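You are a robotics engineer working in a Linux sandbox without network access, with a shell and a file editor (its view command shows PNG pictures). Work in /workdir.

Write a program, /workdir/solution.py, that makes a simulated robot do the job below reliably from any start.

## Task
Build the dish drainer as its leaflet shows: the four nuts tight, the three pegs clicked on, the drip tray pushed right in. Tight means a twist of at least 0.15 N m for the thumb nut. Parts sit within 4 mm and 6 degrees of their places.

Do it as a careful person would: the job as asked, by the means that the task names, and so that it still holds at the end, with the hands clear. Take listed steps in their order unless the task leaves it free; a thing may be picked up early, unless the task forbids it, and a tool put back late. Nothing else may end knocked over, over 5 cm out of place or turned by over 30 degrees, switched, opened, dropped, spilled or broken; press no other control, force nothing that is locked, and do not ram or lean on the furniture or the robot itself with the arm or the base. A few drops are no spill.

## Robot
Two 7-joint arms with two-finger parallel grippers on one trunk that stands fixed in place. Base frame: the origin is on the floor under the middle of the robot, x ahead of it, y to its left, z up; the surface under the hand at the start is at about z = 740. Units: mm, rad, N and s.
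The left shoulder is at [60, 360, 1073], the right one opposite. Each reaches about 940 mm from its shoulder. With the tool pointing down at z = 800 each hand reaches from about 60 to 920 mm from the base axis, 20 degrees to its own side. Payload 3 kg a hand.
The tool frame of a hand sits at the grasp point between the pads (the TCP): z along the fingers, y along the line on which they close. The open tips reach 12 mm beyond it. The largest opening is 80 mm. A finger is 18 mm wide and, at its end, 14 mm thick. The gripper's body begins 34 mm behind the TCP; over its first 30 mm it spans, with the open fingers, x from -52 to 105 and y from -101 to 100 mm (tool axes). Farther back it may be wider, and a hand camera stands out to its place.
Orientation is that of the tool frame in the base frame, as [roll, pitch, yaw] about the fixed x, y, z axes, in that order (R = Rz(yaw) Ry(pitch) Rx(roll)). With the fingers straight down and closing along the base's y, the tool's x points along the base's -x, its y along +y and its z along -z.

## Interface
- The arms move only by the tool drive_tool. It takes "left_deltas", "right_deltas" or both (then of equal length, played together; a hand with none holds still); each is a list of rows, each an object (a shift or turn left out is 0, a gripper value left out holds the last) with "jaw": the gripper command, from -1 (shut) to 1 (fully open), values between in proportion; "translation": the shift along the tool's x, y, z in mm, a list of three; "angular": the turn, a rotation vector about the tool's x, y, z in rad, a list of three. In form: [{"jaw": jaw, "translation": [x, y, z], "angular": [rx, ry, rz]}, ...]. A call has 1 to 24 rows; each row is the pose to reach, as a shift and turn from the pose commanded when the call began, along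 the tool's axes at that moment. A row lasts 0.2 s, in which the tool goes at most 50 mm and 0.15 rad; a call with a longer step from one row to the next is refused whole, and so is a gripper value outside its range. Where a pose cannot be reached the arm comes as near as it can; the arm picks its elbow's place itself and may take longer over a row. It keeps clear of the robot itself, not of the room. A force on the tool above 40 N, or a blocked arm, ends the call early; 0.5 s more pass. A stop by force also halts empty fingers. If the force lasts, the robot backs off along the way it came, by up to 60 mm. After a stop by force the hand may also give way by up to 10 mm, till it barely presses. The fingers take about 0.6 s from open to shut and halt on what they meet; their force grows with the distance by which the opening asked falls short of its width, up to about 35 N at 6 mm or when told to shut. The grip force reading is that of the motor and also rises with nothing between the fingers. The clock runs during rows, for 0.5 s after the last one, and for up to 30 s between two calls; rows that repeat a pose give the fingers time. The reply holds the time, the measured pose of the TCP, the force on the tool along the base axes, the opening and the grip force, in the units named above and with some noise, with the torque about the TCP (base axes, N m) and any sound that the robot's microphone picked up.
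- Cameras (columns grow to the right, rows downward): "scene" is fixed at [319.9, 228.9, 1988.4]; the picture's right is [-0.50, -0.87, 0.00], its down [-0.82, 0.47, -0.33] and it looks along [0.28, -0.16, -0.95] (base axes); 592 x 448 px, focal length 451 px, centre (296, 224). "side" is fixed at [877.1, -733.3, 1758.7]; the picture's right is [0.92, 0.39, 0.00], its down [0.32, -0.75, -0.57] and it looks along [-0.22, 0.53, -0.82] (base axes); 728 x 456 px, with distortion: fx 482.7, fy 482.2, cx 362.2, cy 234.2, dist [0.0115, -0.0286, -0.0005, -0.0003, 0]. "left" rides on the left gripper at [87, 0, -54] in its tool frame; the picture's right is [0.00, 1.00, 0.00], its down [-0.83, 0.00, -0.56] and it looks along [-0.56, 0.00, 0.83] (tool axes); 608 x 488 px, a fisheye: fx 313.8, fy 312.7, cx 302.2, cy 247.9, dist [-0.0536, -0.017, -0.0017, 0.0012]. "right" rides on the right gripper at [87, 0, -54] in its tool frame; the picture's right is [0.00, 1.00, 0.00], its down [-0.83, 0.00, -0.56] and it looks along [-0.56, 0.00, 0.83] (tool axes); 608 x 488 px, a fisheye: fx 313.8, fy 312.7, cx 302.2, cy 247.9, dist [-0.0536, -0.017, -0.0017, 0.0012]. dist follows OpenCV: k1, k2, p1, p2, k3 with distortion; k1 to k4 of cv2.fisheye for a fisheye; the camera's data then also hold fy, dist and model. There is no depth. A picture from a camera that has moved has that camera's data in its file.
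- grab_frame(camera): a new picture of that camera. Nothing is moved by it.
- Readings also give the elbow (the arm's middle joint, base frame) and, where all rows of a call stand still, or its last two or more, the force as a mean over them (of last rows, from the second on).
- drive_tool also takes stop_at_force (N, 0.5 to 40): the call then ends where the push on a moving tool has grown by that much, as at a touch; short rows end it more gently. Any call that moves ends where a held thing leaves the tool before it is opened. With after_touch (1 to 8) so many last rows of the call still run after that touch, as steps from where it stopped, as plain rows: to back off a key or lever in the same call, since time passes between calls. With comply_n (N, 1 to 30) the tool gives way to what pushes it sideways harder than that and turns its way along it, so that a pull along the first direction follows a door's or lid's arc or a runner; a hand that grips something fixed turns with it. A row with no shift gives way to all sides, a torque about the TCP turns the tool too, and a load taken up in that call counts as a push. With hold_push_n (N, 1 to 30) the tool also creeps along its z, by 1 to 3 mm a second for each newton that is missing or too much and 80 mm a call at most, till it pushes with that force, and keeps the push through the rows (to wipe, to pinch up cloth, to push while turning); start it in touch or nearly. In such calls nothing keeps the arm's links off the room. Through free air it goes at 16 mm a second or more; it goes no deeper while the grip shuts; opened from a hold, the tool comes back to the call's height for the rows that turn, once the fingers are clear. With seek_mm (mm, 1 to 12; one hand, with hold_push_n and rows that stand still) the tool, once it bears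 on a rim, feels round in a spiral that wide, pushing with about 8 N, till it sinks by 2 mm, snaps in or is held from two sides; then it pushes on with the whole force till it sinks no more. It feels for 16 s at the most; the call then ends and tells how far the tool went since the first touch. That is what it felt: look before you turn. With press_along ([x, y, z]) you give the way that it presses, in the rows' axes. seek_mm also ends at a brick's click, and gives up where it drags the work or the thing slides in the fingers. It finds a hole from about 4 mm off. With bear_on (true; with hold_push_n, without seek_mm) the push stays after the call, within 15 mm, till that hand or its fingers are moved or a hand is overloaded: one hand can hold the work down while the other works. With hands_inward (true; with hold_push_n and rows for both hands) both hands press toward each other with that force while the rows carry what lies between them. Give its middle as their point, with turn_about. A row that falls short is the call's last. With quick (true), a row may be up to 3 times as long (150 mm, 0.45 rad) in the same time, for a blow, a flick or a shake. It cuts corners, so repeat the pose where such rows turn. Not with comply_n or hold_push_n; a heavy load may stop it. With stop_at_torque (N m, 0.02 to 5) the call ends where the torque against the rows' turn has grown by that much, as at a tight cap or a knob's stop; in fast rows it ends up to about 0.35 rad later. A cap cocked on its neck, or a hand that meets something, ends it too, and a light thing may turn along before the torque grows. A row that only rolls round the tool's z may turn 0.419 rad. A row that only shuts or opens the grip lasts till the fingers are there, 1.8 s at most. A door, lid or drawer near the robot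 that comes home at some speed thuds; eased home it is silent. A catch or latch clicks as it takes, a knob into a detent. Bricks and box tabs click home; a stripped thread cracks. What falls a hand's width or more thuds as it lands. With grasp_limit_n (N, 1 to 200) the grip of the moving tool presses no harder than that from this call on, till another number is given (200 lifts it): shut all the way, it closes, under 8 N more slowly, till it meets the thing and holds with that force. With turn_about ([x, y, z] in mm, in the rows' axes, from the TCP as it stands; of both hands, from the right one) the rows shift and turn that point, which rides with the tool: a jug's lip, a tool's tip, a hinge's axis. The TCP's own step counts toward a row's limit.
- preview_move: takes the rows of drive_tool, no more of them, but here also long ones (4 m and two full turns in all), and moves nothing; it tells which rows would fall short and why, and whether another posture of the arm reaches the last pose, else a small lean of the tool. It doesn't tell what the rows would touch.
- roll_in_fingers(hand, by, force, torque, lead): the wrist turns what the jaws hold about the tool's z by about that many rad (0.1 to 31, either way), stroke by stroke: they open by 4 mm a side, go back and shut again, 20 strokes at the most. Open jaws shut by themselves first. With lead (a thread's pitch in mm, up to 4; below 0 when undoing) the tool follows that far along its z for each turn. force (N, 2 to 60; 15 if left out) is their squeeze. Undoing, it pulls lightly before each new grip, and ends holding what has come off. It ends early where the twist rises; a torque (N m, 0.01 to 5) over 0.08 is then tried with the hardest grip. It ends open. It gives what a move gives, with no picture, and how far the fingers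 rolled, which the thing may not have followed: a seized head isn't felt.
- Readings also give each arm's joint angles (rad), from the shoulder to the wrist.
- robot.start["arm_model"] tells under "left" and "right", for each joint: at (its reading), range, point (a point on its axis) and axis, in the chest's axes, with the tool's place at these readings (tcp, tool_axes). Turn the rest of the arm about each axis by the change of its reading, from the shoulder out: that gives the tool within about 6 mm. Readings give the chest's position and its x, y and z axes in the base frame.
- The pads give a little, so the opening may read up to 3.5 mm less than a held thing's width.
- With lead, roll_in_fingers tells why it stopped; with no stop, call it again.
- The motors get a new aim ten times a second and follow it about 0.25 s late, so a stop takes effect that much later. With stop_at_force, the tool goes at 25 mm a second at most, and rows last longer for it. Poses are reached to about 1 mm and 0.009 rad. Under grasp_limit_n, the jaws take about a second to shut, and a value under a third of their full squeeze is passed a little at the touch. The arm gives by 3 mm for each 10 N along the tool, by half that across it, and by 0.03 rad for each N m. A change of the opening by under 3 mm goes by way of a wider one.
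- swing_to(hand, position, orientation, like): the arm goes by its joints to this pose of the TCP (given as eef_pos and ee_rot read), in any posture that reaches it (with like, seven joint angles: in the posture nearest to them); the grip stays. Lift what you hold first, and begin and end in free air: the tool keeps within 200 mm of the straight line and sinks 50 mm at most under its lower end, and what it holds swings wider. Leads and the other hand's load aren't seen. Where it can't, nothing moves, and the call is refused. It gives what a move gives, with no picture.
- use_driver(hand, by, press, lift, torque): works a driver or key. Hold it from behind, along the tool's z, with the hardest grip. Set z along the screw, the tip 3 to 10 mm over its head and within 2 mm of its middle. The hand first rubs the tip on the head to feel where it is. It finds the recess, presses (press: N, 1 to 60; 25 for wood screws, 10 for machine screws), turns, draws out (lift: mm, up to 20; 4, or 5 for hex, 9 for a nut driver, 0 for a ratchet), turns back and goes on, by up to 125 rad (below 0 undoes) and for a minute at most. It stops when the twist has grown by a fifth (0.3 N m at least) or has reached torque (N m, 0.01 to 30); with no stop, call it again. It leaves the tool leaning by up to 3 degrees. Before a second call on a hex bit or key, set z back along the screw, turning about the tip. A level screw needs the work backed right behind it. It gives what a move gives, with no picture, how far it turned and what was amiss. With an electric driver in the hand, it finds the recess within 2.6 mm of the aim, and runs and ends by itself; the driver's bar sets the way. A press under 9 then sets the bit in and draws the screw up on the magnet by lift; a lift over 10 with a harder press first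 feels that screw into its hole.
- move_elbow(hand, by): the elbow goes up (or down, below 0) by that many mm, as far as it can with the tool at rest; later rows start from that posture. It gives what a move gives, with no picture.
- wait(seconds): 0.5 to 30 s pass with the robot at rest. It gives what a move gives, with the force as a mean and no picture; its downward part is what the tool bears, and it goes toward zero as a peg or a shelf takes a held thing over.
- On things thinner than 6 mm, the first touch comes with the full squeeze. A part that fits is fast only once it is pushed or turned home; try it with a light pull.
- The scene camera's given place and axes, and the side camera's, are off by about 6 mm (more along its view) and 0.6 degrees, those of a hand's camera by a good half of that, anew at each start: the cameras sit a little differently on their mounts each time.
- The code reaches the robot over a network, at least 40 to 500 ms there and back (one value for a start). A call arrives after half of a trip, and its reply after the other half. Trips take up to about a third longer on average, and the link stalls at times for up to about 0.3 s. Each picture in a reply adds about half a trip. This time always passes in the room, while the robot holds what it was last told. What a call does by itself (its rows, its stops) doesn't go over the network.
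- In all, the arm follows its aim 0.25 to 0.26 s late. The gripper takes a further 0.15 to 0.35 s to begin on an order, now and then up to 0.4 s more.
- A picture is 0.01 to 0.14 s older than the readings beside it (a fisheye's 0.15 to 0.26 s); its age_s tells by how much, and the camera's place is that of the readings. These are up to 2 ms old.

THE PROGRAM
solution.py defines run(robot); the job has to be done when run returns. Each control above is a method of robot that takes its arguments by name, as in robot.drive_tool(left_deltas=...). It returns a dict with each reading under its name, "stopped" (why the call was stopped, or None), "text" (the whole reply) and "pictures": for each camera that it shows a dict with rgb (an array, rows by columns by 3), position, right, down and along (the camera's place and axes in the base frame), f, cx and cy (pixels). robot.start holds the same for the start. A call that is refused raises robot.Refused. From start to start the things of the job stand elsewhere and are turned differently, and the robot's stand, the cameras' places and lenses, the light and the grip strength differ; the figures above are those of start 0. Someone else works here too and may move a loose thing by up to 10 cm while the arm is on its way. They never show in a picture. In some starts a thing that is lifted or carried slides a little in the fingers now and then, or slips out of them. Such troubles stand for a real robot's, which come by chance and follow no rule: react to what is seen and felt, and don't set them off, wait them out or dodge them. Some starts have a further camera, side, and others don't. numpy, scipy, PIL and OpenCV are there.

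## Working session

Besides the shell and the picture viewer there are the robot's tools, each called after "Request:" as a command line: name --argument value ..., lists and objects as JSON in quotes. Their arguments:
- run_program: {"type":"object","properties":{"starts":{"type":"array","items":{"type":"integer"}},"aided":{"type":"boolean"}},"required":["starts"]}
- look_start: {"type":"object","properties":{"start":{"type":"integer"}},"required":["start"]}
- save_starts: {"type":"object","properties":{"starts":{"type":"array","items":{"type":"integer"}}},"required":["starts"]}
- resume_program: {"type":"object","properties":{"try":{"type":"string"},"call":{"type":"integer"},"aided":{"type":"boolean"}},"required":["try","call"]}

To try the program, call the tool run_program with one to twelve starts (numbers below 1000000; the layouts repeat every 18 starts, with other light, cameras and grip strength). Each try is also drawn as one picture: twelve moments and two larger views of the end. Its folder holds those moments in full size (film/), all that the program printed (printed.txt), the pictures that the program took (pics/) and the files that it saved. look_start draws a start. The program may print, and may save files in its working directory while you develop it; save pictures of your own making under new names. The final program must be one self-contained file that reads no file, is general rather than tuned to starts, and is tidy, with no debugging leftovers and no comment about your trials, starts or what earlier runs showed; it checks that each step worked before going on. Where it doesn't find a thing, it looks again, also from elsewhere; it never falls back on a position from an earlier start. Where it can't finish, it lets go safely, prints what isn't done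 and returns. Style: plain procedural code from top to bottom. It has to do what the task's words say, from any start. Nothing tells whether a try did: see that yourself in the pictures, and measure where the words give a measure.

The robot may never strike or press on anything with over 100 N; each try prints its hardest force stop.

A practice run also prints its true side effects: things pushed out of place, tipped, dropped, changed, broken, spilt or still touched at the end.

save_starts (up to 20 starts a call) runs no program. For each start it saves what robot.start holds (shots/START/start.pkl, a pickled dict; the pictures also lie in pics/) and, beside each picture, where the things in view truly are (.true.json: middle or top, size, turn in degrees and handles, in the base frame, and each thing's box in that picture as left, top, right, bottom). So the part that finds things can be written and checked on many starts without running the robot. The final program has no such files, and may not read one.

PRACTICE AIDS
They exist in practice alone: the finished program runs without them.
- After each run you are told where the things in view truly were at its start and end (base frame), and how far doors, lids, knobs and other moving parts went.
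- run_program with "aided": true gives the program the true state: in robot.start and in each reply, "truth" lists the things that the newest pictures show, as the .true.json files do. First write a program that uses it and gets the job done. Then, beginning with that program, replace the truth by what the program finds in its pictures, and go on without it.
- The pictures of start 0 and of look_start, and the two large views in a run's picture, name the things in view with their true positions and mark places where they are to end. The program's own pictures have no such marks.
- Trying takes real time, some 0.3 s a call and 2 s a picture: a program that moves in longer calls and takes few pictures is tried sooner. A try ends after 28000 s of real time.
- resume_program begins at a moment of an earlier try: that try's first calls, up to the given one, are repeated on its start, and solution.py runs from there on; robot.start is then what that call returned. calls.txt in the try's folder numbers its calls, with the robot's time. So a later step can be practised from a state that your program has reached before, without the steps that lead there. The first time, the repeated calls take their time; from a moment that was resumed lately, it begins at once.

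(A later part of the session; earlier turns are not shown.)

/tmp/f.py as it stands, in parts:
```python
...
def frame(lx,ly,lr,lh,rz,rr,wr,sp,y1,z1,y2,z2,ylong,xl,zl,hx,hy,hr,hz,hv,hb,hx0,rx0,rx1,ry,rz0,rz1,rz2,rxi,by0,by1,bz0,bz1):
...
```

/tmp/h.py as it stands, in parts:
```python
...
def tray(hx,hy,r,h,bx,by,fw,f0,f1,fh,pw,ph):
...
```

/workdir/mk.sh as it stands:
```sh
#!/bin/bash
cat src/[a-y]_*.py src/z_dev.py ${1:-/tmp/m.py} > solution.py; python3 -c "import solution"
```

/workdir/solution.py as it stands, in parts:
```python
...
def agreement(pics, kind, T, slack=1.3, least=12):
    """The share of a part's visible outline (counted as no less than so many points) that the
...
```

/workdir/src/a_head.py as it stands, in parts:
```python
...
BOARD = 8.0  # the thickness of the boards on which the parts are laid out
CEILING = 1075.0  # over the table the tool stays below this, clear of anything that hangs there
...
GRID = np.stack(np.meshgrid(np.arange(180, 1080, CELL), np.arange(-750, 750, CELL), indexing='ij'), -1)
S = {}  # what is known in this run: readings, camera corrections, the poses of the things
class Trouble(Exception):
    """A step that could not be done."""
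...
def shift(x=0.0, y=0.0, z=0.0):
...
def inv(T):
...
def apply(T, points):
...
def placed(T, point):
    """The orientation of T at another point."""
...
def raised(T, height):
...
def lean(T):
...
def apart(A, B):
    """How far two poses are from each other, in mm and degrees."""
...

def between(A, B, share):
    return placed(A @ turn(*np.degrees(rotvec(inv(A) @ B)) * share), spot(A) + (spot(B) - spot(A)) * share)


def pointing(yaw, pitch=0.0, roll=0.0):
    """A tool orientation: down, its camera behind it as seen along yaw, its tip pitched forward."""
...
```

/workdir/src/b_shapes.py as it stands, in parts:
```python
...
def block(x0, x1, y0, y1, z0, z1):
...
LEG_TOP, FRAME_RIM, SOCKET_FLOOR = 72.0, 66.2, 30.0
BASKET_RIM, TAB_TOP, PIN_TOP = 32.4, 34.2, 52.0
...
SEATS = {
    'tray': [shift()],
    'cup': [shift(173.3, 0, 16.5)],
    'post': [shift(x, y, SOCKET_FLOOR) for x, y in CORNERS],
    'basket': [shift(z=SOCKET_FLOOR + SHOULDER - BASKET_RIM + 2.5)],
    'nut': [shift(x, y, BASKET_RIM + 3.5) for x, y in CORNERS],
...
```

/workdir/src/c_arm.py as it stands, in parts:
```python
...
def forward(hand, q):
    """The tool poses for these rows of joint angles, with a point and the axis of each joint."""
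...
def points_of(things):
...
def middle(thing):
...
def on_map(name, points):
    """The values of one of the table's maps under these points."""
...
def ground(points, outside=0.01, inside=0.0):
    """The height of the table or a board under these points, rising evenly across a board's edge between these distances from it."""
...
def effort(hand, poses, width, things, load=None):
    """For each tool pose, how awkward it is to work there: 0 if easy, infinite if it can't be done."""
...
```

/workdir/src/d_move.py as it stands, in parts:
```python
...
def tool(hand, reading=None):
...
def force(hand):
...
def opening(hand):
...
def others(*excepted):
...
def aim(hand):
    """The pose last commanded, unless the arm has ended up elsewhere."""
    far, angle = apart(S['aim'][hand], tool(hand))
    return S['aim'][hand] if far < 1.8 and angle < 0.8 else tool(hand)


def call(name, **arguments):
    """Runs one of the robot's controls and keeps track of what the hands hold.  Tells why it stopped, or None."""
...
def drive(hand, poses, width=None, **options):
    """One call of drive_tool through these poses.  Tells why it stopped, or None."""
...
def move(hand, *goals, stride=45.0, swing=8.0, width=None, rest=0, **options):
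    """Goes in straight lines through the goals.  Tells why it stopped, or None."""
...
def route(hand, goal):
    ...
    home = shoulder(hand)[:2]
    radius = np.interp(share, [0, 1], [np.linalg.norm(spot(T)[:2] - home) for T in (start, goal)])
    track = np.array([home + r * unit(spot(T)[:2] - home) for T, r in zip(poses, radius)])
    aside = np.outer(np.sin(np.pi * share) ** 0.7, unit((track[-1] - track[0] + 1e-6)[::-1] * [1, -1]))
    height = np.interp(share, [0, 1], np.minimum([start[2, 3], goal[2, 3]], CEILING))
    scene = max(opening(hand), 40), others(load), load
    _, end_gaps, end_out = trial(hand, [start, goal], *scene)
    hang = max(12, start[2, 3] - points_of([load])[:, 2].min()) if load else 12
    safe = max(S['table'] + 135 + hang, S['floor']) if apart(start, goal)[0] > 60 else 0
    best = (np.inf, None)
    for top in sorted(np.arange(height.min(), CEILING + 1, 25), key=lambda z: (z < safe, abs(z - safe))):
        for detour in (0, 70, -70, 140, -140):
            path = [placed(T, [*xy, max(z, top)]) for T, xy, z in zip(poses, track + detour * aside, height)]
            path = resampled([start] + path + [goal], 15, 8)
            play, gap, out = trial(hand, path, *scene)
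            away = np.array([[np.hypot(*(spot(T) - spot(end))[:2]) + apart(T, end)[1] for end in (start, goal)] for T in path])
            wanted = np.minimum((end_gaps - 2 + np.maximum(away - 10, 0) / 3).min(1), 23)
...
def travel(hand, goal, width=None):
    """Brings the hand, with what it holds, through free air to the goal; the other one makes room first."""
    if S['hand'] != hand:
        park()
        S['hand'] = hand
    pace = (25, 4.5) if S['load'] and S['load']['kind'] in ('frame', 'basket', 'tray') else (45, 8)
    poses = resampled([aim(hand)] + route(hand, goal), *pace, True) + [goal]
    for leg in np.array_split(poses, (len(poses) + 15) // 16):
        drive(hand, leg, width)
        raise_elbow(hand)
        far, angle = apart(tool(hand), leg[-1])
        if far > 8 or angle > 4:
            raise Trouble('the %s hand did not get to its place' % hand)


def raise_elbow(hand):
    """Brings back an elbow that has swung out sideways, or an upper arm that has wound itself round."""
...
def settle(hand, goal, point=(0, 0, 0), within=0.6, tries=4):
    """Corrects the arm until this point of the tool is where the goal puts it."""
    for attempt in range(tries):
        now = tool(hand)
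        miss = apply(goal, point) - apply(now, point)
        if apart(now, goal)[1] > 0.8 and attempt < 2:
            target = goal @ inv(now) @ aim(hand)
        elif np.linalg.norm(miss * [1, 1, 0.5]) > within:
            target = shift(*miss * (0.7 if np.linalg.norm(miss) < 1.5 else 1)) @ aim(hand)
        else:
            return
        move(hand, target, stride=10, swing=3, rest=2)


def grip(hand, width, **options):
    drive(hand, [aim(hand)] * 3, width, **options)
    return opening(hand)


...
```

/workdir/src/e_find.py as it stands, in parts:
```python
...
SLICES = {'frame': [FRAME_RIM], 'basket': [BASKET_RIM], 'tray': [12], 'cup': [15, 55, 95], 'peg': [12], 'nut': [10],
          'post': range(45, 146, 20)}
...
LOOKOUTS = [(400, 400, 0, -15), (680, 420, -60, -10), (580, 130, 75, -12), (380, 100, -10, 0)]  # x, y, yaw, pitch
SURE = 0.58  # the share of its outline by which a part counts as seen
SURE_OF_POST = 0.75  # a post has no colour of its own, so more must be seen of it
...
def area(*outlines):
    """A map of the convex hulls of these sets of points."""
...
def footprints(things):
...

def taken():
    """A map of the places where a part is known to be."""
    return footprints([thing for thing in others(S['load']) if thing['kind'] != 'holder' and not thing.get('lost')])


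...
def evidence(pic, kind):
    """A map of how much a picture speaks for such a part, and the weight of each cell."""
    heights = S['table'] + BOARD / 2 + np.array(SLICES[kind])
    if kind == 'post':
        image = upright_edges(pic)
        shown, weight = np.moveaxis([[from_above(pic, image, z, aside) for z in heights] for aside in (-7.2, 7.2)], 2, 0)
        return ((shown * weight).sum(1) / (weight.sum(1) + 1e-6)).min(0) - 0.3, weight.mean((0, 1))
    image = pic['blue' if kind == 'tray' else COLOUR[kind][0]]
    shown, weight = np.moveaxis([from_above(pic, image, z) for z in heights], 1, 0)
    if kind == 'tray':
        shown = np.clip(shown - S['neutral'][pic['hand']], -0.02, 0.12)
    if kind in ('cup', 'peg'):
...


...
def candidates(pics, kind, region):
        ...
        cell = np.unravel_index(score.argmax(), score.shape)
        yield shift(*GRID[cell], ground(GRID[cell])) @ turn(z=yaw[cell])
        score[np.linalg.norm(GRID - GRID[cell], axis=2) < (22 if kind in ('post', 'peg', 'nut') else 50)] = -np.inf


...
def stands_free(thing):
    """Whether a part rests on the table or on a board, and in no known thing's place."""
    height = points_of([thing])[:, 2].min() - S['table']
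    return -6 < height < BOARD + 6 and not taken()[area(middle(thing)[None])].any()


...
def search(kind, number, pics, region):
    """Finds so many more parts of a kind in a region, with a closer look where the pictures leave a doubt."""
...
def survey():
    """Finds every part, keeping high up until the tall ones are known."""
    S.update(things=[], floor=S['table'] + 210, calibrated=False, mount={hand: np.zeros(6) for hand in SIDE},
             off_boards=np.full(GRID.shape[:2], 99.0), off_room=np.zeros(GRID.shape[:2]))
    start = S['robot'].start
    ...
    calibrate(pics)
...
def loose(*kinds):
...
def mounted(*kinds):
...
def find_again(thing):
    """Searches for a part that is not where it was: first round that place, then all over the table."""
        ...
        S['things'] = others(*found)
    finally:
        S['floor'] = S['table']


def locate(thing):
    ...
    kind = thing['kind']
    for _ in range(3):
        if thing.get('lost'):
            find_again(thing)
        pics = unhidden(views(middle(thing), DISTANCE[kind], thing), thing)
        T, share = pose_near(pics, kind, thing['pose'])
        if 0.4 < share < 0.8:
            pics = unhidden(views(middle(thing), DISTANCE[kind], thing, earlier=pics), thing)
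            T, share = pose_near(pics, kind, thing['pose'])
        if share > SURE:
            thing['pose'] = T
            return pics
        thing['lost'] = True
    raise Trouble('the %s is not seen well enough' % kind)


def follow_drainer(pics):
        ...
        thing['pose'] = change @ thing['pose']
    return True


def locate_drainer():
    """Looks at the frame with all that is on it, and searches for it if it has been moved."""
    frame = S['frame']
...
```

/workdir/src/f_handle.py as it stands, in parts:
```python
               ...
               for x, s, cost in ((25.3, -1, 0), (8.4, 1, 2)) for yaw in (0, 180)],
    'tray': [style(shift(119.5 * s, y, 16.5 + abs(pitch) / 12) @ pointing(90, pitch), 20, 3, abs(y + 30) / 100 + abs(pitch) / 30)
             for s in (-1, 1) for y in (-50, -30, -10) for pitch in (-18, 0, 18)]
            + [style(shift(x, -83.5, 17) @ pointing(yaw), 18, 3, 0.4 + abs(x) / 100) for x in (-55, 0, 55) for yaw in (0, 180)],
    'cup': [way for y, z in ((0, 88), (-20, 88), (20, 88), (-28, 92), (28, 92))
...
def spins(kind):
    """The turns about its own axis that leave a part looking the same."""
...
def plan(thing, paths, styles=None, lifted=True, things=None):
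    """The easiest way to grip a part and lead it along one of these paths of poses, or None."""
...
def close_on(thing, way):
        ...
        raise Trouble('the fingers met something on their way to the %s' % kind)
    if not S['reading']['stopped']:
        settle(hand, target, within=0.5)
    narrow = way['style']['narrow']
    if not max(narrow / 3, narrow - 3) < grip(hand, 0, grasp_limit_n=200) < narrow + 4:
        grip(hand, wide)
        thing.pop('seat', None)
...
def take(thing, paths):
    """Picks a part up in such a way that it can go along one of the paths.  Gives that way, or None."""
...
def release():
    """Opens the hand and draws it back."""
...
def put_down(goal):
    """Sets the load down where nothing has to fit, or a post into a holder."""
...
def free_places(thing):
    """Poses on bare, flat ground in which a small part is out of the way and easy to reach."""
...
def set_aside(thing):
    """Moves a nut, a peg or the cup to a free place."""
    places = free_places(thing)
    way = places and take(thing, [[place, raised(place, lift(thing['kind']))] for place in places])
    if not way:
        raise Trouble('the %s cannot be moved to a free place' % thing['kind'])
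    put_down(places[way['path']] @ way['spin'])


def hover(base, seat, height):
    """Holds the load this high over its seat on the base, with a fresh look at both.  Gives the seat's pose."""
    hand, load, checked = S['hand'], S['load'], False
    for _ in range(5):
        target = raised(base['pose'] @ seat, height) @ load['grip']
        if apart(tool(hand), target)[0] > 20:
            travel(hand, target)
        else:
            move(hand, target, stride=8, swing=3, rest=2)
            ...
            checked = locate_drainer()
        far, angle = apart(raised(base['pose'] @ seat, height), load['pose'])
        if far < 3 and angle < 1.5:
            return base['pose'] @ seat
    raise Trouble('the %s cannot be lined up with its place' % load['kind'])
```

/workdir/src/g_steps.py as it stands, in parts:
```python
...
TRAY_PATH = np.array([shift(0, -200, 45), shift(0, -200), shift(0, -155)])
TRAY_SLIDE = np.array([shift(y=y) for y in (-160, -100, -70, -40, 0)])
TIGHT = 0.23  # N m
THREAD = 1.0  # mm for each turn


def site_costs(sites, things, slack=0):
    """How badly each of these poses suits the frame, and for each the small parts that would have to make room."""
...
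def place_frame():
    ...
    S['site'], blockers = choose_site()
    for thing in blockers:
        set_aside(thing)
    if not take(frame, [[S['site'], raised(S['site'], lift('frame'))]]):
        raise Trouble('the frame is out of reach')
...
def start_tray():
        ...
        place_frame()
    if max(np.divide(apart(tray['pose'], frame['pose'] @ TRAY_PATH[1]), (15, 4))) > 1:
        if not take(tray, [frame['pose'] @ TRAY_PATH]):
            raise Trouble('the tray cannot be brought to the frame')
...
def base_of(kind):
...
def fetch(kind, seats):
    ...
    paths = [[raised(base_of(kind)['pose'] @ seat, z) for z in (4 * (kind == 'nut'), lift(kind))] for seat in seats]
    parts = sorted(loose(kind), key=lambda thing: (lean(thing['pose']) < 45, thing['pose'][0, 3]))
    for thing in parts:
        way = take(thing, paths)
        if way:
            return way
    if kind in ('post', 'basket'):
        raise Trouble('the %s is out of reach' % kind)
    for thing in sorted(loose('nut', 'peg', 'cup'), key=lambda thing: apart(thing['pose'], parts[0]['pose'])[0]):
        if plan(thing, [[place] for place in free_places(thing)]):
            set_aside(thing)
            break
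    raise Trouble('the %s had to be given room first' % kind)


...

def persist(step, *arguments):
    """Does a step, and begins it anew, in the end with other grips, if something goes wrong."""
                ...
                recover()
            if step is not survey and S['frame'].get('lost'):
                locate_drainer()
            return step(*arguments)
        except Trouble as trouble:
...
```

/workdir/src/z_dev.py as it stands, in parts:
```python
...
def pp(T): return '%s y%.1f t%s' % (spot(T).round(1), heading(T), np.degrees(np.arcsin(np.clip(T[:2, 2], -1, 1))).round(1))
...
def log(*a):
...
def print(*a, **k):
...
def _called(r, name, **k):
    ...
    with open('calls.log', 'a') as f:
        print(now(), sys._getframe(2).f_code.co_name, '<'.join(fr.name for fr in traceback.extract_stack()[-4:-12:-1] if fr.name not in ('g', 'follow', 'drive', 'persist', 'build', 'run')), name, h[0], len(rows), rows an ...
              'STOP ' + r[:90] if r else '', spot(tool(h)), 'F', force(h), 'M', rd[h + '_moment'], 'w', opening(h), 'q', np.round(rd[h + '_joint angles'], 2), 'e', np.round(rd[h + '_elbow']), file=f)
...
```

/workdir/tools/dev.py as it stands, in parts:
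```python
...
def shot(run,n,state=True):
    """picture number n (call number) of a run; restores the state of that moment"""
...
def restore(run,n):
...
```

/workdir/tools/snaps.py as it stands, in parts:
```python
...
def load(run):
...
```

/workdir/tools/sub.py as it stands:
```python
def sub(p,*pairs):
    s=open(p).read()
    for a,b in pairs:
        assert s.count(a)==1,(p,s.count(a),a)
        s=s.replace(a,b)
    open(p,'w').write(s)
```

```bash
cd /workdir; cat > /tmp/a.py <<'F'
import sys,re; sys.path.insert(0,'/workdir/tools')
from dev import *
T=forward('left',np.array([[0.68,0.67,0.36,1.38,-0.27,1.15,0.77],[0.14,0.52,0.4,1.65,-0.23,1.03,-0.18]]))[0]
print(pp(T[0]@inv(pointing(0))),pp(T[1]@inv(pointing(0))))
print(apply(placed(T[0],[485,-223.5,974.4]),[-71.5,316,11.3]))
F
python3 /tmp/a.py; grep -B6 -A12 "did not get" runs/028_start29/dev.log | cut -c1-250; grep "travel<hover<mount<fit_nut" runs/028_start29/calls.log | head -8 | cut -c1-300
```

```text
[ 486.1 -222.2  974.9] y-17.9 t[-0.8 -1.4] [658.8  51.1 968.2] y-45.5 t[ 0.5 -0.4]
[650.1   55.49 972.24]
 730.5 #345  drainer [-0.1 -1.  -0. ] y0.1 t[0. 0.] 2
 730.5 #345  on seat basket [-0.   0.  -0.2] y-0.0 t[0. 0.] ERR [-0.6 -0.   0.1] y0 tilt 0
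 730.5 #345  == fit_nut
 750.9 #353  located nut [ 337.4 -349.9  739.9] y0.0 t[0. 0.] 0.86 ERR [0.4 0.1 0.3] y-5 tilt 0
 783.1 #362  closed left nut cost 3.1 pitch 0 w 24.9 path 0
 785.9 #364  regard [0.2 0.4 0.2] r[-0.1  0.   0. ] 1.00 ERR [-0.3  0.3 -0.9] y-5 tilt 0
 802.3 #366  PRINT Setback: the left hand did not get to its place.
 802.3 #366  RECOVER
 826.7 #374    lowered [-0.4 -1.  -0.5] y0.2 t[0.1 0. ] [-0.4 -0.1  0.3] True
 855.5 #384  located nut [ 336.8 -350.9  739.9] y0.0 t[0. 0.] 0.79 ERR [-0.2  0.1  0.3] y-5 tilt 0
 895.8 #393  closed left nut cost 3.2 pitch 0 w 24.6 path 0
 898.6 #395  regard [0.2 0.4 0.2] r[-0.1  0.  -0. ] 1.00 ERR [-0.8  0.6 -0.4] y-4 tilt 0
 913.3 #398  regard [0.  0.1 0.1] r[-0.  0.  0.] 1.00 ERR [-0.9  0.9  0. ] y-4 tilt 0
 913.3 #398  drainer [-0.5  0.4  0. ] y0.0 t[0. 0.] 1
 915.0 #400  regard [0. 0. 0.] r[0. 0. 0.] 1.00 ERR [-0.7  1.2  0.1] y-4 tilt 0
 915.0 #400  drainer [ 0.5 -0.4  0. ] y0.0 t[0. 0.] 1
 924.1 #406  lowered [0.5 0.3 5.8] y-0.2 t[-0.1 -0.1] [-0.5 -0.3  0.4] True
 993.9 #426  roll stopped 35.4 [651.3  55.2 940.1] [-1.   0.2  0.6] [-0.01, 0.0, -0.06]
1000.5 #434  tight True turned 35.8 twist 0.24 [652.1  55.6 940. ] [-3.5  2.8  2.4]
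 799.8 #365 drive travel<hover<mount<fit_nut drive_tool l 10 [-151.5  123.3 -174.9] {}  [ 485.  -223.5  974.4] F [ 0.2 -0.5  0.3] M [0.05, -0.02, -0.02] w 24.9 q [ 0.68  0.67  0.36  1.38 -0.27  1.15  0.77] e [ 243.  172. 1272.]
 802.3 #366 drive travel<hover<mount<fit_nut drive_tool l 10 [-71.5 316.   11.3] {}  [659.3  49.7 970.9] F [ 0.   0.1 -0.1] M [-0.01, 0.0, 0.0] w 24.9 q [ 0.14  0.52  0.4   1.65 -0.23  1.03 -0.18] e [ 274.  296. 1309.]
 910.7 #396 drive travel<hover<mount<fit_nut drive_tool l 10 [-151.5  123.9 -175.6] {}  [ 490.7 -227.1  980. ] F [ 0.  -0.7  0.1] M [0.05, -0.01, -0.03] w 24.6 q [ 0.68  0.69  0.36  1.34 -0.27  1.17  0.76] e [ 244.  172. 1267.]
 913.3 #397 drive travel<hover<mount<fit_nut drive_tool l 10 [-65.6 317.4  16. ] {}  [650.5  55.4 969.8] F [ 0.4 -0.4 -0.6] M [-0.06, 0.03, 0.01] w 24.6 q [ 0.16  0.48  0.37  1.71 -0.2   0.99 -0.19] e [ 264.  298. 1317.]
1043.7 #452 drive travel<hover<mount<fit_nut drive_tool r 13 [-176.6 -116.8 -175. ] {}  [ 499.1 -264.8  984.6] F [ 0.3  0.2 -0.2] M [0.03, -0.01, 0.03] w 25.0 q [ 0.03 -0.18  0.19  2.51  0.04  0.8  -2.45] e [  86. -345. 1398.]
1046.6 #453 drive travel<hover<mount<fit_nut drive_tool r 12 [-171.3 -270.7   13.7] {}  [483.1  53.9 968.3] F [-1.3 -0.4 -0.4] M [0.01, 0.01, -0.02] w 25.0 q [ 0.33  0.28  0.46  2.02 -0.16  0.89 -3.05] e [ 196. -272. 1359.]
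1168.0 #503 drive travel<hover<mount<fit_nut drive_tool r 12 [ 120.9  116.7 -175. ] {}  [ 471.2 -434.9  975.2] F [-0.6 -0.1 -0.6] M [0.05, 0.05, -0.01] w 24.9 q [-0.08 -0.25 -0.11  2.61  0.    0.78  0.2 ] e [  61. -370. 1400.]
1170.8 #504 drive travel<hover<mount<fit_nut drive_tool r 11 [ 70.  199.8  10.2] {}  [ 483.8 -224.1  971.3] F [-0.3 -1.2 -0.1] M [0.04, 0.0, 0.01] w 24.9 q [ 0.25 -0.16  0.06  2.54  0.02  0.76 -0.48] e [  90. -347. 1399.]
```

```bash
cd /workdir; cp -r src src_v2; cat > /tmp/e.py <<'F'
import sys; sys.path.insert(0,'tools')
from sub import sub
import re
for f in ('d_move','e_find'):
    s=open(f'src/{f}.py').read().replace("S['floor']","S['lowest']").replace("floor=S['table'] + 210","lowest=S['table'] + 210"); open(f'src/{f}.py','w').write(s)
sub('src/a_head.py',("def between(",'''def near(A, B, far, angle):
    return (np.array(apart(A, B)) < (far, angle)).all()


def between('''))
sub('src/c_see.py',)
sub('src/d_move.py',
("""    far, angle = apart(S['aim'][hand], tool(hand))
    return S['aim'][hand] if far < 1.8 and angle < 0.8 else tool(hand)""","""    return S['aim'][hand] if near(S['aim'][hand], tool(hand), 1.8, 0.8) else tool(hand)"""),
("""        drive(hand, leg, width)
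        raise_elbow(hand)
        far, angle = apart(tool(hand), leg[-1])
        if far > 8 or angle > 4:
""","""        if not drive(hand, leg, width) and not near(tool(hand), leg[-1], 1.8, 0.8):
            call('wait', seconds=0.5)
        raise_elbow(hand)
        if not near(tool(hand), leg[-1], 8, 4):
"""),
('''    """Corrects the arm until this point of the tool is where the goal puts it."""
    for attempt in range(tries):
        now = tool(hand)
        miss = apply(goal, point) - apply(now, point)
''','''    """Corrects the arm until this point of the tool is where the goal puts it, or rests lightly on something."""
    for attempt in range(tries):
        now = tool(hand)
        miss = apply(goal, point) - apply(now, point)
        if force(hand)[2] > 2.5:
            goal, miss[2] = raised(goal, 1 - miss[2]), 1.5
'''))
sub('src/f_handle.py',
("16.5 + abs(pitch) / 12","17.5 + abs(pitch) / 8"),("shift(x, -83.5, 17)","shift(x, -83.5, 17.5)"),
("""    if not S['reading']['stopped']:
        settle(hand, target, within=0.5)
    narrow = way['style']['narrow']
    if not max(narrow / 3, narrow - 3) < grip(hand, 0, grasp_limit_n=200) < narrow + 4:
""","""    if not S['reading']['stopped']:
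        settle(hand, target, within=0.5)
    narrow = way['style']['narrow']
    if grip(hand, 0, grasp_limit_n=200) or not max(narrow / 3, narrow - 3) < opening(hand) < narrow + 4:
"""),
('''    """Moves a nut, a peg or the cup to a free place."""
''','''    """Moves a nut, a peg or the cup to a free place.  Tells whether there was a way to."""
'''),
("""    if not way:
        raise Trouble('the %s cannot be moved to a free place' % thing['kind'])
    put_down(places[way['path']] @ way['spin'])
""",'''    if way:
        put_down(places[way['path']] @ way['spin'])
    return bool(way)


def make_room(thing):
    """Sets a small part aside, or else the nearest of those that crowd it."""
    nearest = sorted(loose('nut', 'peg', 'cup'), key=lambda other: np.linalg.norm(middle(other) - middle(thing)))
    if not any(set_aside(other) for other in nearest[:4]):
        raise Trouble('the %s cannot be moved to a free place' % thing['kind'])
'''),
("""        far, angle = apart(raised(base['pose'] @ seat, height), load['pose'])
        if far < 3 and angle < 1.5:
""","""        if near(raised(base['pose'] @ seat, height), load['pose'], 3, 1.5):
"""))
sub('src/d_move.py',("""    drive(hand, [aim(hand)] * 3, width, **options)
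    return opening(hand)""",'''    """Opens or shuts the fingers.  Tells why that was stopped, or None."""
    return drive(hand, [aim(hand)] * 3, width, **options)'''))
sub('src/g_steps.py',
("""    for thing in blockers:
        set_aside(thing)
    if not take(""","""    for _ in range(3 * len(blockers)):
        if blockers:
            make_room(blockers[0])
            blockers = site_costs(S['site'][None], loose('nut', 'peg', 'cup'))[1][0]
    if blockers:
        raise Trouble('the place for the frame is not free')
    if not take("""),
("""    if max(np.divide(apart(tray['pose'], frame['pose'] @ TRAY_PATH[1]), (15, 4))) > 1:
        if not take""","""    if not near(tray['pose'], frame['pose'] @ TRAY_PATH[1], 15, 4):
        if not take"""),
("""    if max(np.divide(apart(tray['pose'], frame['pose'] @ TRAY_PATH[1]), (15, 4))) > 1:
        raise""","""    if not near(tray['pose'], frame['pose'] @ TRAY_PATH[1], 15, 4):
        raise"""),
("""    parts = sorted(loose(kind), key=lambda thing: (lean(thing['pose']) < 45, thing['pose'][0, 3]))
    for thing in parts:
        way = take(thing, paths)
        if way:
            return way
    if kind in ('post', 'basket'):
        raise Trouble('the %s is out of reach' % kind)
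    for thing in sorted(loose('nut', 'peg', 'cup'), key=lambda thing: apart(thing['pose'], parts[0]['pose'])[0]):
        if plan(thing, [[place] for place in free_places(thing)]):
            set_aside(thing)
            break
    raise Trouble('the %s had to be given room first' % kind)
""","""    for _ in range(3):
        parts = sorted(loose(kind), key=lambda thing: ('lost' not in thing, lean(thing['pose']) < 45, thing['pose'][0, 3]))
        for thing in parts:
            way = take(thing, paths)
            if way:
                return way
        if kind in ('post', 'basket'):
            break
        make_room(parts[0])
    raise Trouble('the %s is out of reach' % kind)
"""),
("""            return True
    return False


def inspect""","""            return True
    return np.mean(twists[-8:]) > TIGHT_ENOUGH


def inspect"""),
("TIGHT = 0.23  # N m\n","TIGHT = 0.23  # N m\nTIGHT_ENOUGH = 0.18  # N m, where the fingers slip before that\n"),
("""            if step is not survey and S['frame'].get('lost'):
                locate_drainer()
""","""            if step is not survey:
                find_lost()
"""),
("def persist(",'''def find_lost():
    """Looks for all that has been dropped or moved, so that no hand runs into it."""
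    if S['frame'].get('lost'):
        locate_drainer()
    for thing in loose(*SEATS):
        if thing.get('lost'):
            find_again(thing)


def persist('''))
sub('src/e_find.py',
("SURE = 0.58","FLOORS = {'frame': FRAME_RIM - 28.5, 'basket': BASKET_RIM - 28.5, 'tray': 4}  # where a dropped part may come to lie\nSURE = 0.58"),
('''def taken():
    """A map of the places where a part is known to be."""
    return footprints([thing for thing in others(S['load']) if thing['kind'] != 'holder' and not thing.get('lost')])
''','''def known():
    return [thing for thing in others(S['load']) if thing['kind'] != 'holder' and not thing.get('lost')]


def floors():
    """A map of the height of the floors of the frame, the basket and the tray; 0 elsewhere."""
    heights = np.zeros(GRID.shape[:2])
    for thing in known():
        if thing['kind'] in FLOORS:
            corners = apply(raised(thing['pose'], FLOORS[thing['kind']]), block(-122, 122, -80, 80, 0, 0))
            heights = np.maximum(heights, area(corners) * corners[:, 2].mean())
    return heights


def taken():
    """A map of the places where a part is known to be, but for those floors that are being searched."""
    return footprints(known()) & (S['floors'] == 0) | footprints([thing for thing in known() if thing['kind'] not in FLOORS])
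'''),
("    heights = S['table'] + BOARD / 2 + np.array(SLICES[kind])\n","    heights = [np.maximum(S['table'] + BOARD / 2, S['floors'][::3, ::3]) + z for z in SLICES[kind]]\n"),
("yield shift(*GRID[cell], ground(GRID[cell])) @ turn","yield shift(*GRID[cell], max(ground(GRID[cell]), S['floors'][cell])) @ turn"),
('''    """Whether a part rests on the table or on a board, and in no known thing's place."""
    height = points_of([thing])[:, 2].min() - S['table']
''','''    """Whether a part rests on the table, a board or a floor, and in no known thing's place."""
    height = points_of([thing])[:, 2].min() - max(S['table'], on_map('floors', middle(thing)))
'''),
("off_room=np.zeros(GRID.shape[:2]))","off_room=np.zeros(GRID.shape[:2]), floors=np.zeros(GRID.shape[:2]))"),
("""    thing['lost'], S['lowest'] = True, S['table'] + 210
""","""    thing['lost'] = True
    S.update(lowest=S['table'] + 235, floors=floors() * (thing['kind'] not in FLOORS))
"""),
("""    finally:
        S['lowest'] = S['table']
""","""    finally:
        S.update(lowest=S['table'], floors=np.zeros(GRID.shape[:2]))
"""))
s=open('src/e_find.py').read()
print([l for l in s.split('\n') if re.search(r'\bnear\b',l)])
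F
python3 /tmp/e.py; grep -n "\bnear\b" src/[cdfg]_*.py | grep -v '"""'; grep -n "grip(hand" src/[a-y]*.py; grep -n "floor" tools/fake.py; wc tools/fake.py
```

```text
['    """The pose near the guess that fits the pictures best, and the share of its outline that they show."""', '    """Refines a pose by the knowledge that a part so near the table or a board rests on it."""', '    near = sorted((pic for pic in pics if shows(pic, point)), key=lambda pic: np.linalg.norm(eye(pic)[0] - point))', '    return [pic for pic in near[:5] if np.linalg.norm(eye(pic)[0] - point) < 520]', '            near = unhidden(showing(pics, middle(thing)), thing)', '            rays = np.array([unit(eye(pic)[0] - middle(thing)) for pic in near]).reshape(-1, 3)', "                thing['pose'], share = pose_near(near, kind, guess, 0.7)", "    near = [pic for pic in pics if shows(pic, apply(T, MIDDLE['frame']))]", "    T = fit(near, 'frame', T, LEVEL, (12, 8, 6), thick, tuple(SIDE))", "    T = fit(near, 'frame', T, LEVEL, (4, 3, 2, 2), None, tuple(SIDE))", "        if sum(agreement([pic], 'frame', T) > 0.8 for pic in near if pic['hand'] == hand) < 3:"]
src/d_move.py:29:    return S['aim'][hand] if near(S['aim'][hand], tool(hand), 1.8, 0.8) else tool(hand)
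src/d_move.py:133:        if not drive(hand, leg, width) and not near(tool(hand), leg[-1], 1.8, 0.8):
src/d_move.py:136:        if not near(tool(hand), leg[-1], 8, 4):
src/f_handle.py:232:        if near(raised(base['pose'] @ seat, height), load['pose'], 3, 1.5):
src/g_steps.py:99:    if not near(tray['pose'], frame['pose'] @ TRAY_PATH[1], 15, 4):
src/g_steps.py:105:    if not near(tray['pose'], frame['pose'] @ TRAY_PATH[1], 15, 4):
src/d_move.py:173:def grip(hand, width, **options):
src/f_handle.py:95:    if grip(hand, 0, grasp_limit_n=200) or not max(narrow / 3, narrow - 3) < opening(hand) < narrow + 4:
src/f_handle.py:96:        grip(hand, wide)
src/f_handle.py:165:    grip(hand, load['style']['wide'])
src/g_steps.py:298:    grip(hand, 0, grasp_limit_n=200)
src/g_steps.py:323:            grip(hand, opening(hand) + 15)
29:    S.update(robot=rob,reading=rob.r,things=things,frame=things[0],load=None,hand=L,floor=740,aim={h:tool(h,START0) for h in SIDE},calls=0)
  66  232 3456 tools/fake.py
```

```bash
cd /workdir; sed -i -E 's/\bnear\((S\[|tool|raised|tray|A, B)/coincide(\1/' src/[a-y]_*.py; cat > /tmp/e.py <<'F'
import sys; sys.path.insert(0,'tools')
from sub import sub
sub('src/d_move.py',("""            goal, miss[2] = raised(goal, 1 - miss[2]), 1.5
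""","""            miss[2] = max(miss[2], 0)
"""),("is where the goal puts it, or rests lightly on something.","is where the goal puts it, but not down into what it bears on."))
sub('src/f_handle.py',("""        settle(hand, target, within=0.5)
""","""        settle(hand, target, within=0.5)
    if force(hand)[2] > 2.5:
        move(hand, raised(aim(hand), force(hand)[2] / 3), rest=2)
"""))
sub('tools/fake.py',("floor=740","lowest=740,floors=np.zeros(GRID.shape[:2])"))
F
python3 /tmp/e.py; grep -n "coincide" src/*.py | cut -c1-150; ./mk.sh /tmp/m0.py; cat tools/fake.py
```

```text
src/a_head.py:100:def coincide(A, B, far, angle):
src/d_move.py:29:    return S['aim'][hand] if coincide(S['aim'][hand], tool(hand), 1.8, 0.8) else tool(hand)
src/d_move.py:133:        if not drive(hand, leg, width) and not coincide(tool(hand), leg[-1], 1.8, 0.8):
src/d_move.py:136:        if not coincide(tool(hand), leg[-1], 8, 4):
src/f_handle.py:234:        if coincide(raised(base['pose'] @ seat, height), load['pose'], 3, 1.5):
src/g_steps.py:99:    if not coincide(tray['pose'], frame['pose'] @ TRAY_PATH[1], 15, 4):
src/g_steps.py:105:    if not coincide(tray['pose'], frame['pose'] @ TRAY_PATH[1], 15, 4):
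"""kinematic dry run of the planner"""
from dev import *
import solution as sol
class Fake:
    class Refused(Exception): pass
    def __init__(s):
        s.start=dict(START0); s.r={k:v for k,v in START0.items() if k!='pictures'}; s.T={h:tool(h,START0) for h in SIDE}; s.total=0; s.narrow=0
    def drive_tool(s,**k):
        h=L if 'left_deltas' in k else R; rows=k[h+'_deltas']; r=s.r=dict(s.r); assert 1<=len(rows)<=24
        pt,pa=np.zeros(3),np.zeros(3)
        for row in rows:
            t,a=np.array(row.get('translation',[0,0,0])),np.array(row.get('angular',[0,0,0]))
            d=(Rotation.from_rotvec(pa).inv()*Rotation.from_rotvec(a)).magnitude()
            assert np.linalg.norm(t-pt)<=50 and d<=(0.419 if not a[:2].any() else 0.15),(t-pt,d)
            pt,pa=t,a
            if 'jaw' in row: r[h+'_gripper_width']=max((row['jaw']+1)*40,s.narrow if row['jaw']==-1 else 0)
        s.T[h]=s.T[h]@placed(turn(*np.degrees(a)),t); q,play=postures(h,[s.T[h]])
        if play[0]<0.0: print('   PLAY',h,pp(s.T[h]),play,q)
        r[h+'_eef_pos']=spot(s.T[h]).tolist(); r[h+'_ee_rot']=Rotation.from_matrix(s.T[h][:3,:3]).as_euler('xyz').tolist(); r[h+'_joint angles']=q[0].tolist()
        r[h+'_elbow']=forward(h,q)[1][0,3].tolist(); r['time_s']+=len(rows)*0.2+0.9; r['stopped']=None; r['text']='heard: snap' if k.get('stop_at_force')==13 else ''
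        if k.get('stop_at_force')==3: r['stopped']='force on the tool changed'
        r[h+'_moment']=[0,0,0.3]
        if 'stop_at_torque' in k:
            s.total+=a[2]
            if s.total>38: s.total=0; r['stopped']='torque grew'
        return r
def dry(st):
    pics,things=calibrated(st,'survey','calib'); rob=Fake()
    S.update(robot=rob,reading=rob.r,things=things,frame=things[0],load=None,hand=L,lowest=740,floors=np.zeros(GRID.shape[:2]),aim={h:tool(h,START0) for h in SIDE},calls=0)
    map_table(pics)
    S['things']+=[{'kind':'holder','pose':t['pose']} for t in loose('post')]
    for t in loose('nut','peg'): t['pose']=shift(*spot(t['pose']))
    for k,T in pickle.load(open('tools/fine.pkl','rb'))[st]: things[k]['pose']=T
    sol.survey=lambda:None
    sol.persist(place_frame); fast=os.environ.get('ONLY')
    sol.place_frame=lambda:None
    build()
LYING={'nut':40,'peg':100}
sol.picture=lambda h:{'tool':tool(h)}; sol.unhidden=lambda p,t:p; sol.agreement=lambda *a,**k:1.0; _fit=sol.fit; sol.fit=lambda pics,kind,T,*a,**k:_fit(pics,kind,T,*a,**k) if 'board' in kind else T
sol.pose_near=lambda pics,kind,T,*a:(T,1.0)
sol.views=lambda *a,**k:[None]
_c=sol.close_on
def co(t,way): S['robot'].narrow=way['style']['narrow']; _c(t,way)
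sol.close_on=co
_l=sol.lower
def lo(goal,entry,limit=4): _l(goal,entry-4,limit)
os.chdir('/workdir')
sol.persist=lambda step,*a: (log('==',step.__name__,*a),step(*a))[1] if not S.get('retry') else None
def persist(step,*a):
    log('==',step.__name__,*a); S['tried']=[]
    for k in range(3):
        try: return step(*a)
        except Trouble as e: print('SETBACK',e); sol.recover()
    raise Trouble
sol.persist=persist
_s=sol.seen_on_seat
def ss(t):
    if t['kind']!='tray': t['pose']=base_of(t['kind'])['pose']@SEATS[t['kind']][t['seat']]@shift(z=5*(t['kind']=='nut' and 'tight' not in t))
    return _s(t)
sol.seen_on_seat=ss
if __name__=='__main__':
    for st in map(int,sys.argv[1:]):
        t0=time.time(); print('######',st)
        try: dry(st)
        except Trouble: print('FAILED',st)
        print('###### cpu',time.time()-t0,'sim',S['reading']['time_s'])
```

```bash
cd /workdir; cat > /tmp/a.py <<'F'
import sys,re; sys.path.insert(0,'/workdir/tools')
from dev import *
import solution as sol
run='028_start24'
restore(run,281); pics=[shot(run,n) for n in (286,288,290)]
th=[t for t in S['things'] if t.get('lost')][0]; last=middle(th); print(last)
S.update(lowest=975,floors=floors())
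sol.views=lambda *a,**k:(print('views',a),[])[1]
f=search('post',1,pics,np.linalg.norm(GRID-last[:2],axis=2)<220); print(pp(f[0]['pose']),agreement(pics,'post',f[0]['pose']))
th['pose']=f[0]['pose']; th['lost']=False; S['things']=others(*f)
paths=[[raised(S['frame']['pose']@s,z) for z in (0,67)] for s in SEATS['post'][:1]+SEATS['post'][2:3]]
w=plan(th,paths); print(w['cost'],w['hand'])
F
OMP_NUM_THREADS=1 python3 /tmp/a.py; cat src/0_base0.py | head -30;  (export OMP_NUM_THREADS=1; cd /workdir; python3 tools/fake.py 10 2>&1 | grep -v "regard\|drainer\|lowered\|located\|on seat" | cut -c1-200; rm -f calls.log state_*.pkl)
```

```text
[510.71 166.47 943.31]
 677.7 #265  found post ['[596.7  86.1 775.9] y11.5 t[ 0.3 -0.2]']
[596.7  86.1 775.9] y11.5 t[ 0.3 -0.2] 0.8150125515944053
0.10173351020405536 left
import numpy as np, cv2, pickle, time
from scipy.spatial.transform import Rotation as Rot

def Rz(a):
    c,s=np.cos(a),np.sin(a); return np.array([[c,-s,0],[s,c,0],[0,0,1.]])
def Ry(a):
    c,s=np.cos(a),np.sin(a); return np.array([[c,0,s],[0,1.,0],[-s,0,c]])
def Rx(a):
    c,s=np.cos(a),np.sin(a); return np.array([[1.,0,0],[0,c,-s],[0,s,c]])
DOWN=np.diag([-1.,1,-1])
S={}
def init(robot):
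    S['robot']=robot; S['last']=robot.start; S['cmd']={}
    for h in('left','right'): S['cmd'][h]=pose(h)
    S['n']=0
def pose(h):
    r=S['last']; return np.array(r[h+'_eef_pos'],float), Rot.from_euler('xyz',r[h+'_ee_rot']).as_matrix()
def move(h,p,R,jaw=None,step=45,astep=0.14,hold=0,**kw):
    p=np.array(p,float)
    while True:
        p0,R0=pose(h)
        d=R0.T@(p-p0); w=Rot.from_matrix(R0.T@R).as_rotvec()
        n=max(1,int(np.ceil(max(np.linalg.norm(d)/step,np.linalg.norm(w)/astep))))
        m=min(n,24-hold)
        rows=[{'translation':list(d*(i+1)/n),'angular':list(w*(i+1)/n)} for i in range(m)]
        if m==n: rows+= [dict(rows[-1]) for _ in range(hold)]
        if jaw is not None:
            for r in rows: r['jaw']=jaw
        r=S['robot'].drive_tool(**{h+'_deltas':rows},**kw); S['last']=r
        if r['stopped'] or m==n:
/workdir/solution.py:1787: UserWarning: Gimbal lock detected. Setting third angle to zero since it is not possible to uniquely determine all angles.
  try: r = f(*a, **k)
###### 10
   0.0 #0  == place_frame
   0.0 #0  site [570.  70. 740.] y-90.0 t[0. 0.] ['nut', 'peg']
   0.0 #0  set aside nut
   7.9 #3    closed left nut cost 1.3 pitch 0 w 25 path 3
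  22.7 #9  set aside peg
  39.5 #15    closed right peg cost 11.0 pitch 65 w 21 path 5
  74.4 #28  closed left frame cost 0.4 pitch 12 w 3.5 path 0
  95.9 #35  == <lambda>
  95.9 #35  == <lambda>
  95.9 #35  == fit_tray
 105.7 #39  closed left tray cost 0.8 pitch 18 w 3 path 0
 131.7 #49  closed left tray cost 0.0 pitch 0 w 3 path 0
 174.5 #63  pushed True right [0. 1. 0.] y0.0 t[0. 0.]
 174.5 #63  == mount cup
 189.2 #68  closed right cup cost 0.5 pitch 0 w 56 path 0
 215.9 #77  == mount post
 227.3 #81  closed right post cost 1.1 pitch 0 w 12 path 3
 247.2 #88  == mount post
 255.5 #91  closed right post cost 0.1 pitch 0 w 12 path 1
 275.4 #98  == mount post
 282.3 #101  closed right post cost 1.4 pitch 0 w 12 path 1
 302.2 #108  == mount post
 314.0 #112  closed right post cost 1.5 pitch 28 w 12 path 0
 334.1 #119  == mount basket
 354.0 #126  closed left basket cost 0.5 pitch 8 w 3 path 0
 373.3 #133  == fit_nut
 383.3 #137  closed left nut cost 5.4 pitch 90 w 25 path 3
 412.6 #148  closed left nut cost 1.2 pitch 0 w 25 path 0
 468.5 #163  roll stopped 38.6 [485.  -70.  939.5] [ 0.  -0.3 -1.2] [0, 0, 0.3]
 474.7 #167  tight True turned 38.7 twist 0.30 [485.  -70.  939.5] [ 0.  -0.3 -1.2]
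 478.5 #169  == fit_nut
 495.1 #175  closed right nut cost 3.3 pitch 32 w 25 path 1
 522.1 #185  closed right nut cost 1.2 pitch 0 w 25 path 0
 585.0 #202  roll stopped 42.1 [655.  -70.  939.5] [-0.8 -0.1 -0.5] [0, 0, 0.3]
 591.2 #206  tight True turned 42.2 twist 0.30 [655.  -70.  939.5] [-0.8 -0.1 -0.5]
 595.0 #208  == fit_nut
 612.0 #214  closed left nut cost 1.8 pitch 0 w 25 path 0
 681.2 #234  roll stopped 38.0 [655.  210.  939.5] [ 0.  -0.3 -1.2] [0, 0, 0.3]
 687.4 #238  tight True turned 38.1 twist 0.30 [655.  210.  939.5] [ 0.  -0.3 -1.2]
 691.2 #240  == fit_nut
 701.4 #244  closed left nut cost 2.2 pitch 0 w 25 path 0
 777.6 #266  roll stopped 42.2 [485.  210.  939.5] [ 0.  -0.3 -1.2] [0, 0, 0.3]
 783.8 #270  tight True turned 42.4 twist 0.30 [485.  210.  939.5] [ 0.  -0.3 -1.2]
 787.6 #272  == mount peg
 805.6 #278  closed right peg cost 4.8 pitch 90 w 21 path 1
 822.8 #284  ! drive_tool  ['heard: snap'] [458.7   70.   934.97] [-0.8 -0.1 -0.5]
 822.8 #284  clicked True [ 0.  -0.  -4.3] y-0.0 t[-0.  0.] [-0.8 -0.1 -0.5]
 826.6 #286  == mount peg
 838.4 #290  closed right peg cost 0.5 pitch 15 w 12 path 1
 852.5 #295  ! drive_tool  ['heard: snap'] [464.7   -5.   964.97] [-0.8 -0.1 -0.5]
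 852.5 #295  clicked True [ 0.   0.  -4.3] y0.0 t[0. 0.] [-0.8 -0.1 -0.5]
 856.3 #297  == mount peg
 864.4 #300  closed right peg cost 0.4 pitch 0 w 12 path 0
 879.8 #306  ! drive_tool  ['heard: snap'] [464.7  145.   964.97] [-0.8 -0.1 -0.5]
 879.8 #306  clicked True [-0.   0.  -4.3] y0.0 t[0. 0.] [-0.8 -0.1 -0.5]
 883.6 #308  == fit_tray
 883.6 #308  == inspect
 883.6 #308  == park
###### cpu 190.43209838867188 sim 890.2000000000008
```

```bash
cd /workdir; ls shots; python3 - <<'F'
import pickle,glob,json
for s in range(18):
    f=glob.glob(f'shots/{s}/pics/*scene*.true.json')
    if not f: print(s,None); continue
    d=json.load(open(f[0])); d=d if isinstance(d,list) else d.get('things',d)
    print(s,[t.get('centre') for t in d if 'frame' in t['name']])
F
```

```text
0
1
10
11
12
13
14
15
16
17
2
3
4
5
6
7
8
9
0 [[677.0, 50.0, 776.0]]
1 [[579.0, -3.0, 776.0]]
2 [[686.0, -27.0, 776.0]]
3 [[578.0, -35.0, 776.0]]
4 [[600.0, -6.0, 776.0]]
5 [[730.0, -44.0, 776.0]]
6 [[538.0, 65.0, 776.0]]
7 [[480.0, 21.0, 776.0]]
8 [[690.0, 51.0, 776.0]]
9 [[634.0, 22.0, 776.0]]
10 [[736.0, 56.0, 776.0]]
11 [[685.0, -100.0, 776.0]]
12 [[502.0, -79.0, 776.0]]
13 [[616.0, 94.0, 776.0]]
14 [[471.0, -109.0, 776.0]]
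15 [[589.0, 89.0, 776.0]]
16 [[665.0, -70.0, 776.0]]
17 [[629.0, -8.0, 776.0]]
```

```bash
cd /workdir; cat > tools/hook_drop.py <<'F'


DROPS = {(677, 50): {'nut': (-60, 20), 'peg': (40, -30)}, (579, -3): {'cup': (30, 10), 'post': (-60, -150)}, (686, -27): {'nut': (85, -52), 'peg': (-90, 50)},
         (600, -6): {'cup': (-70, -20), 'post': (90, 45), 'nut': (8, 5)}, (730, -44): {'peg': (0, 0), 'nut': (-100, -55)}}
_fetch = fetch
def fetch(kind, seats):
    way = _fetch(kind, seats)
    if 'drops' not in S:
        c = [t['centre'] for t in S['robot'].start['truth'] if 'frame' in t['name']][0]
        S['drops'] = next((dict(v) for k, v in DROPS.items() if np.hypot(c[0] - k[0], c[1] - k[1]) < 5), {})
    if kind in S['drops'] and (kind == 'cup' or len(mounted(kind)) == 1):
        x, y = S['drops'].pop(kind)
        load, hand, base = S['load'], S['hand'], base_of(kind)
        z = FLOORS[base['kind']] if abs(y) < 80 else 0
        goals = np.array([base['pose'] @ shift(x, y, z) @ s for s in spins(kind)])
        goal = goals[effort(hand, raised(goals, 5) @ load['grip'], load['style']['wide'], others(load)).argmin()]
        travel(hand, raised(goal, 60) @ load['grip'])
        move(hand, raised(goal, -4 if kind == 'post' else 4) @ load['grip'], stride=4, rest=2, stop_at_force=2)
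        log('TEST DROP', kind, pp(goal), pp(load['pose']))
        release()
        move(hand, raised(aim(hand), min(60, CEILING - tool(hand)[2, 3])))
        load.update(pose=shift(-60, 70, 100) @ load['pose'], lost=True)
        raise Trouble('TEST the %s slipped' % kind)
    return way
F
cat >> src/z_dev.py <<'F'
def _call_text(name, **k):
    try: return _call(name, **k)
    except Trouble:
        log('TEXT', repr(S['reading']['text'])[:900]); raise
_call, call = call, _call_text
F
sed -i 's/sys._getframe(2).f_code.co_name/sys._getframe(3).f_code.co_name/; s/extract_stack()\[-4:-12:-1\]/extract_stack()[-5:-13:-1]/' src/z_dev.py
./mk.sh tools/hook_drop.py
```

```text
(no output)
```

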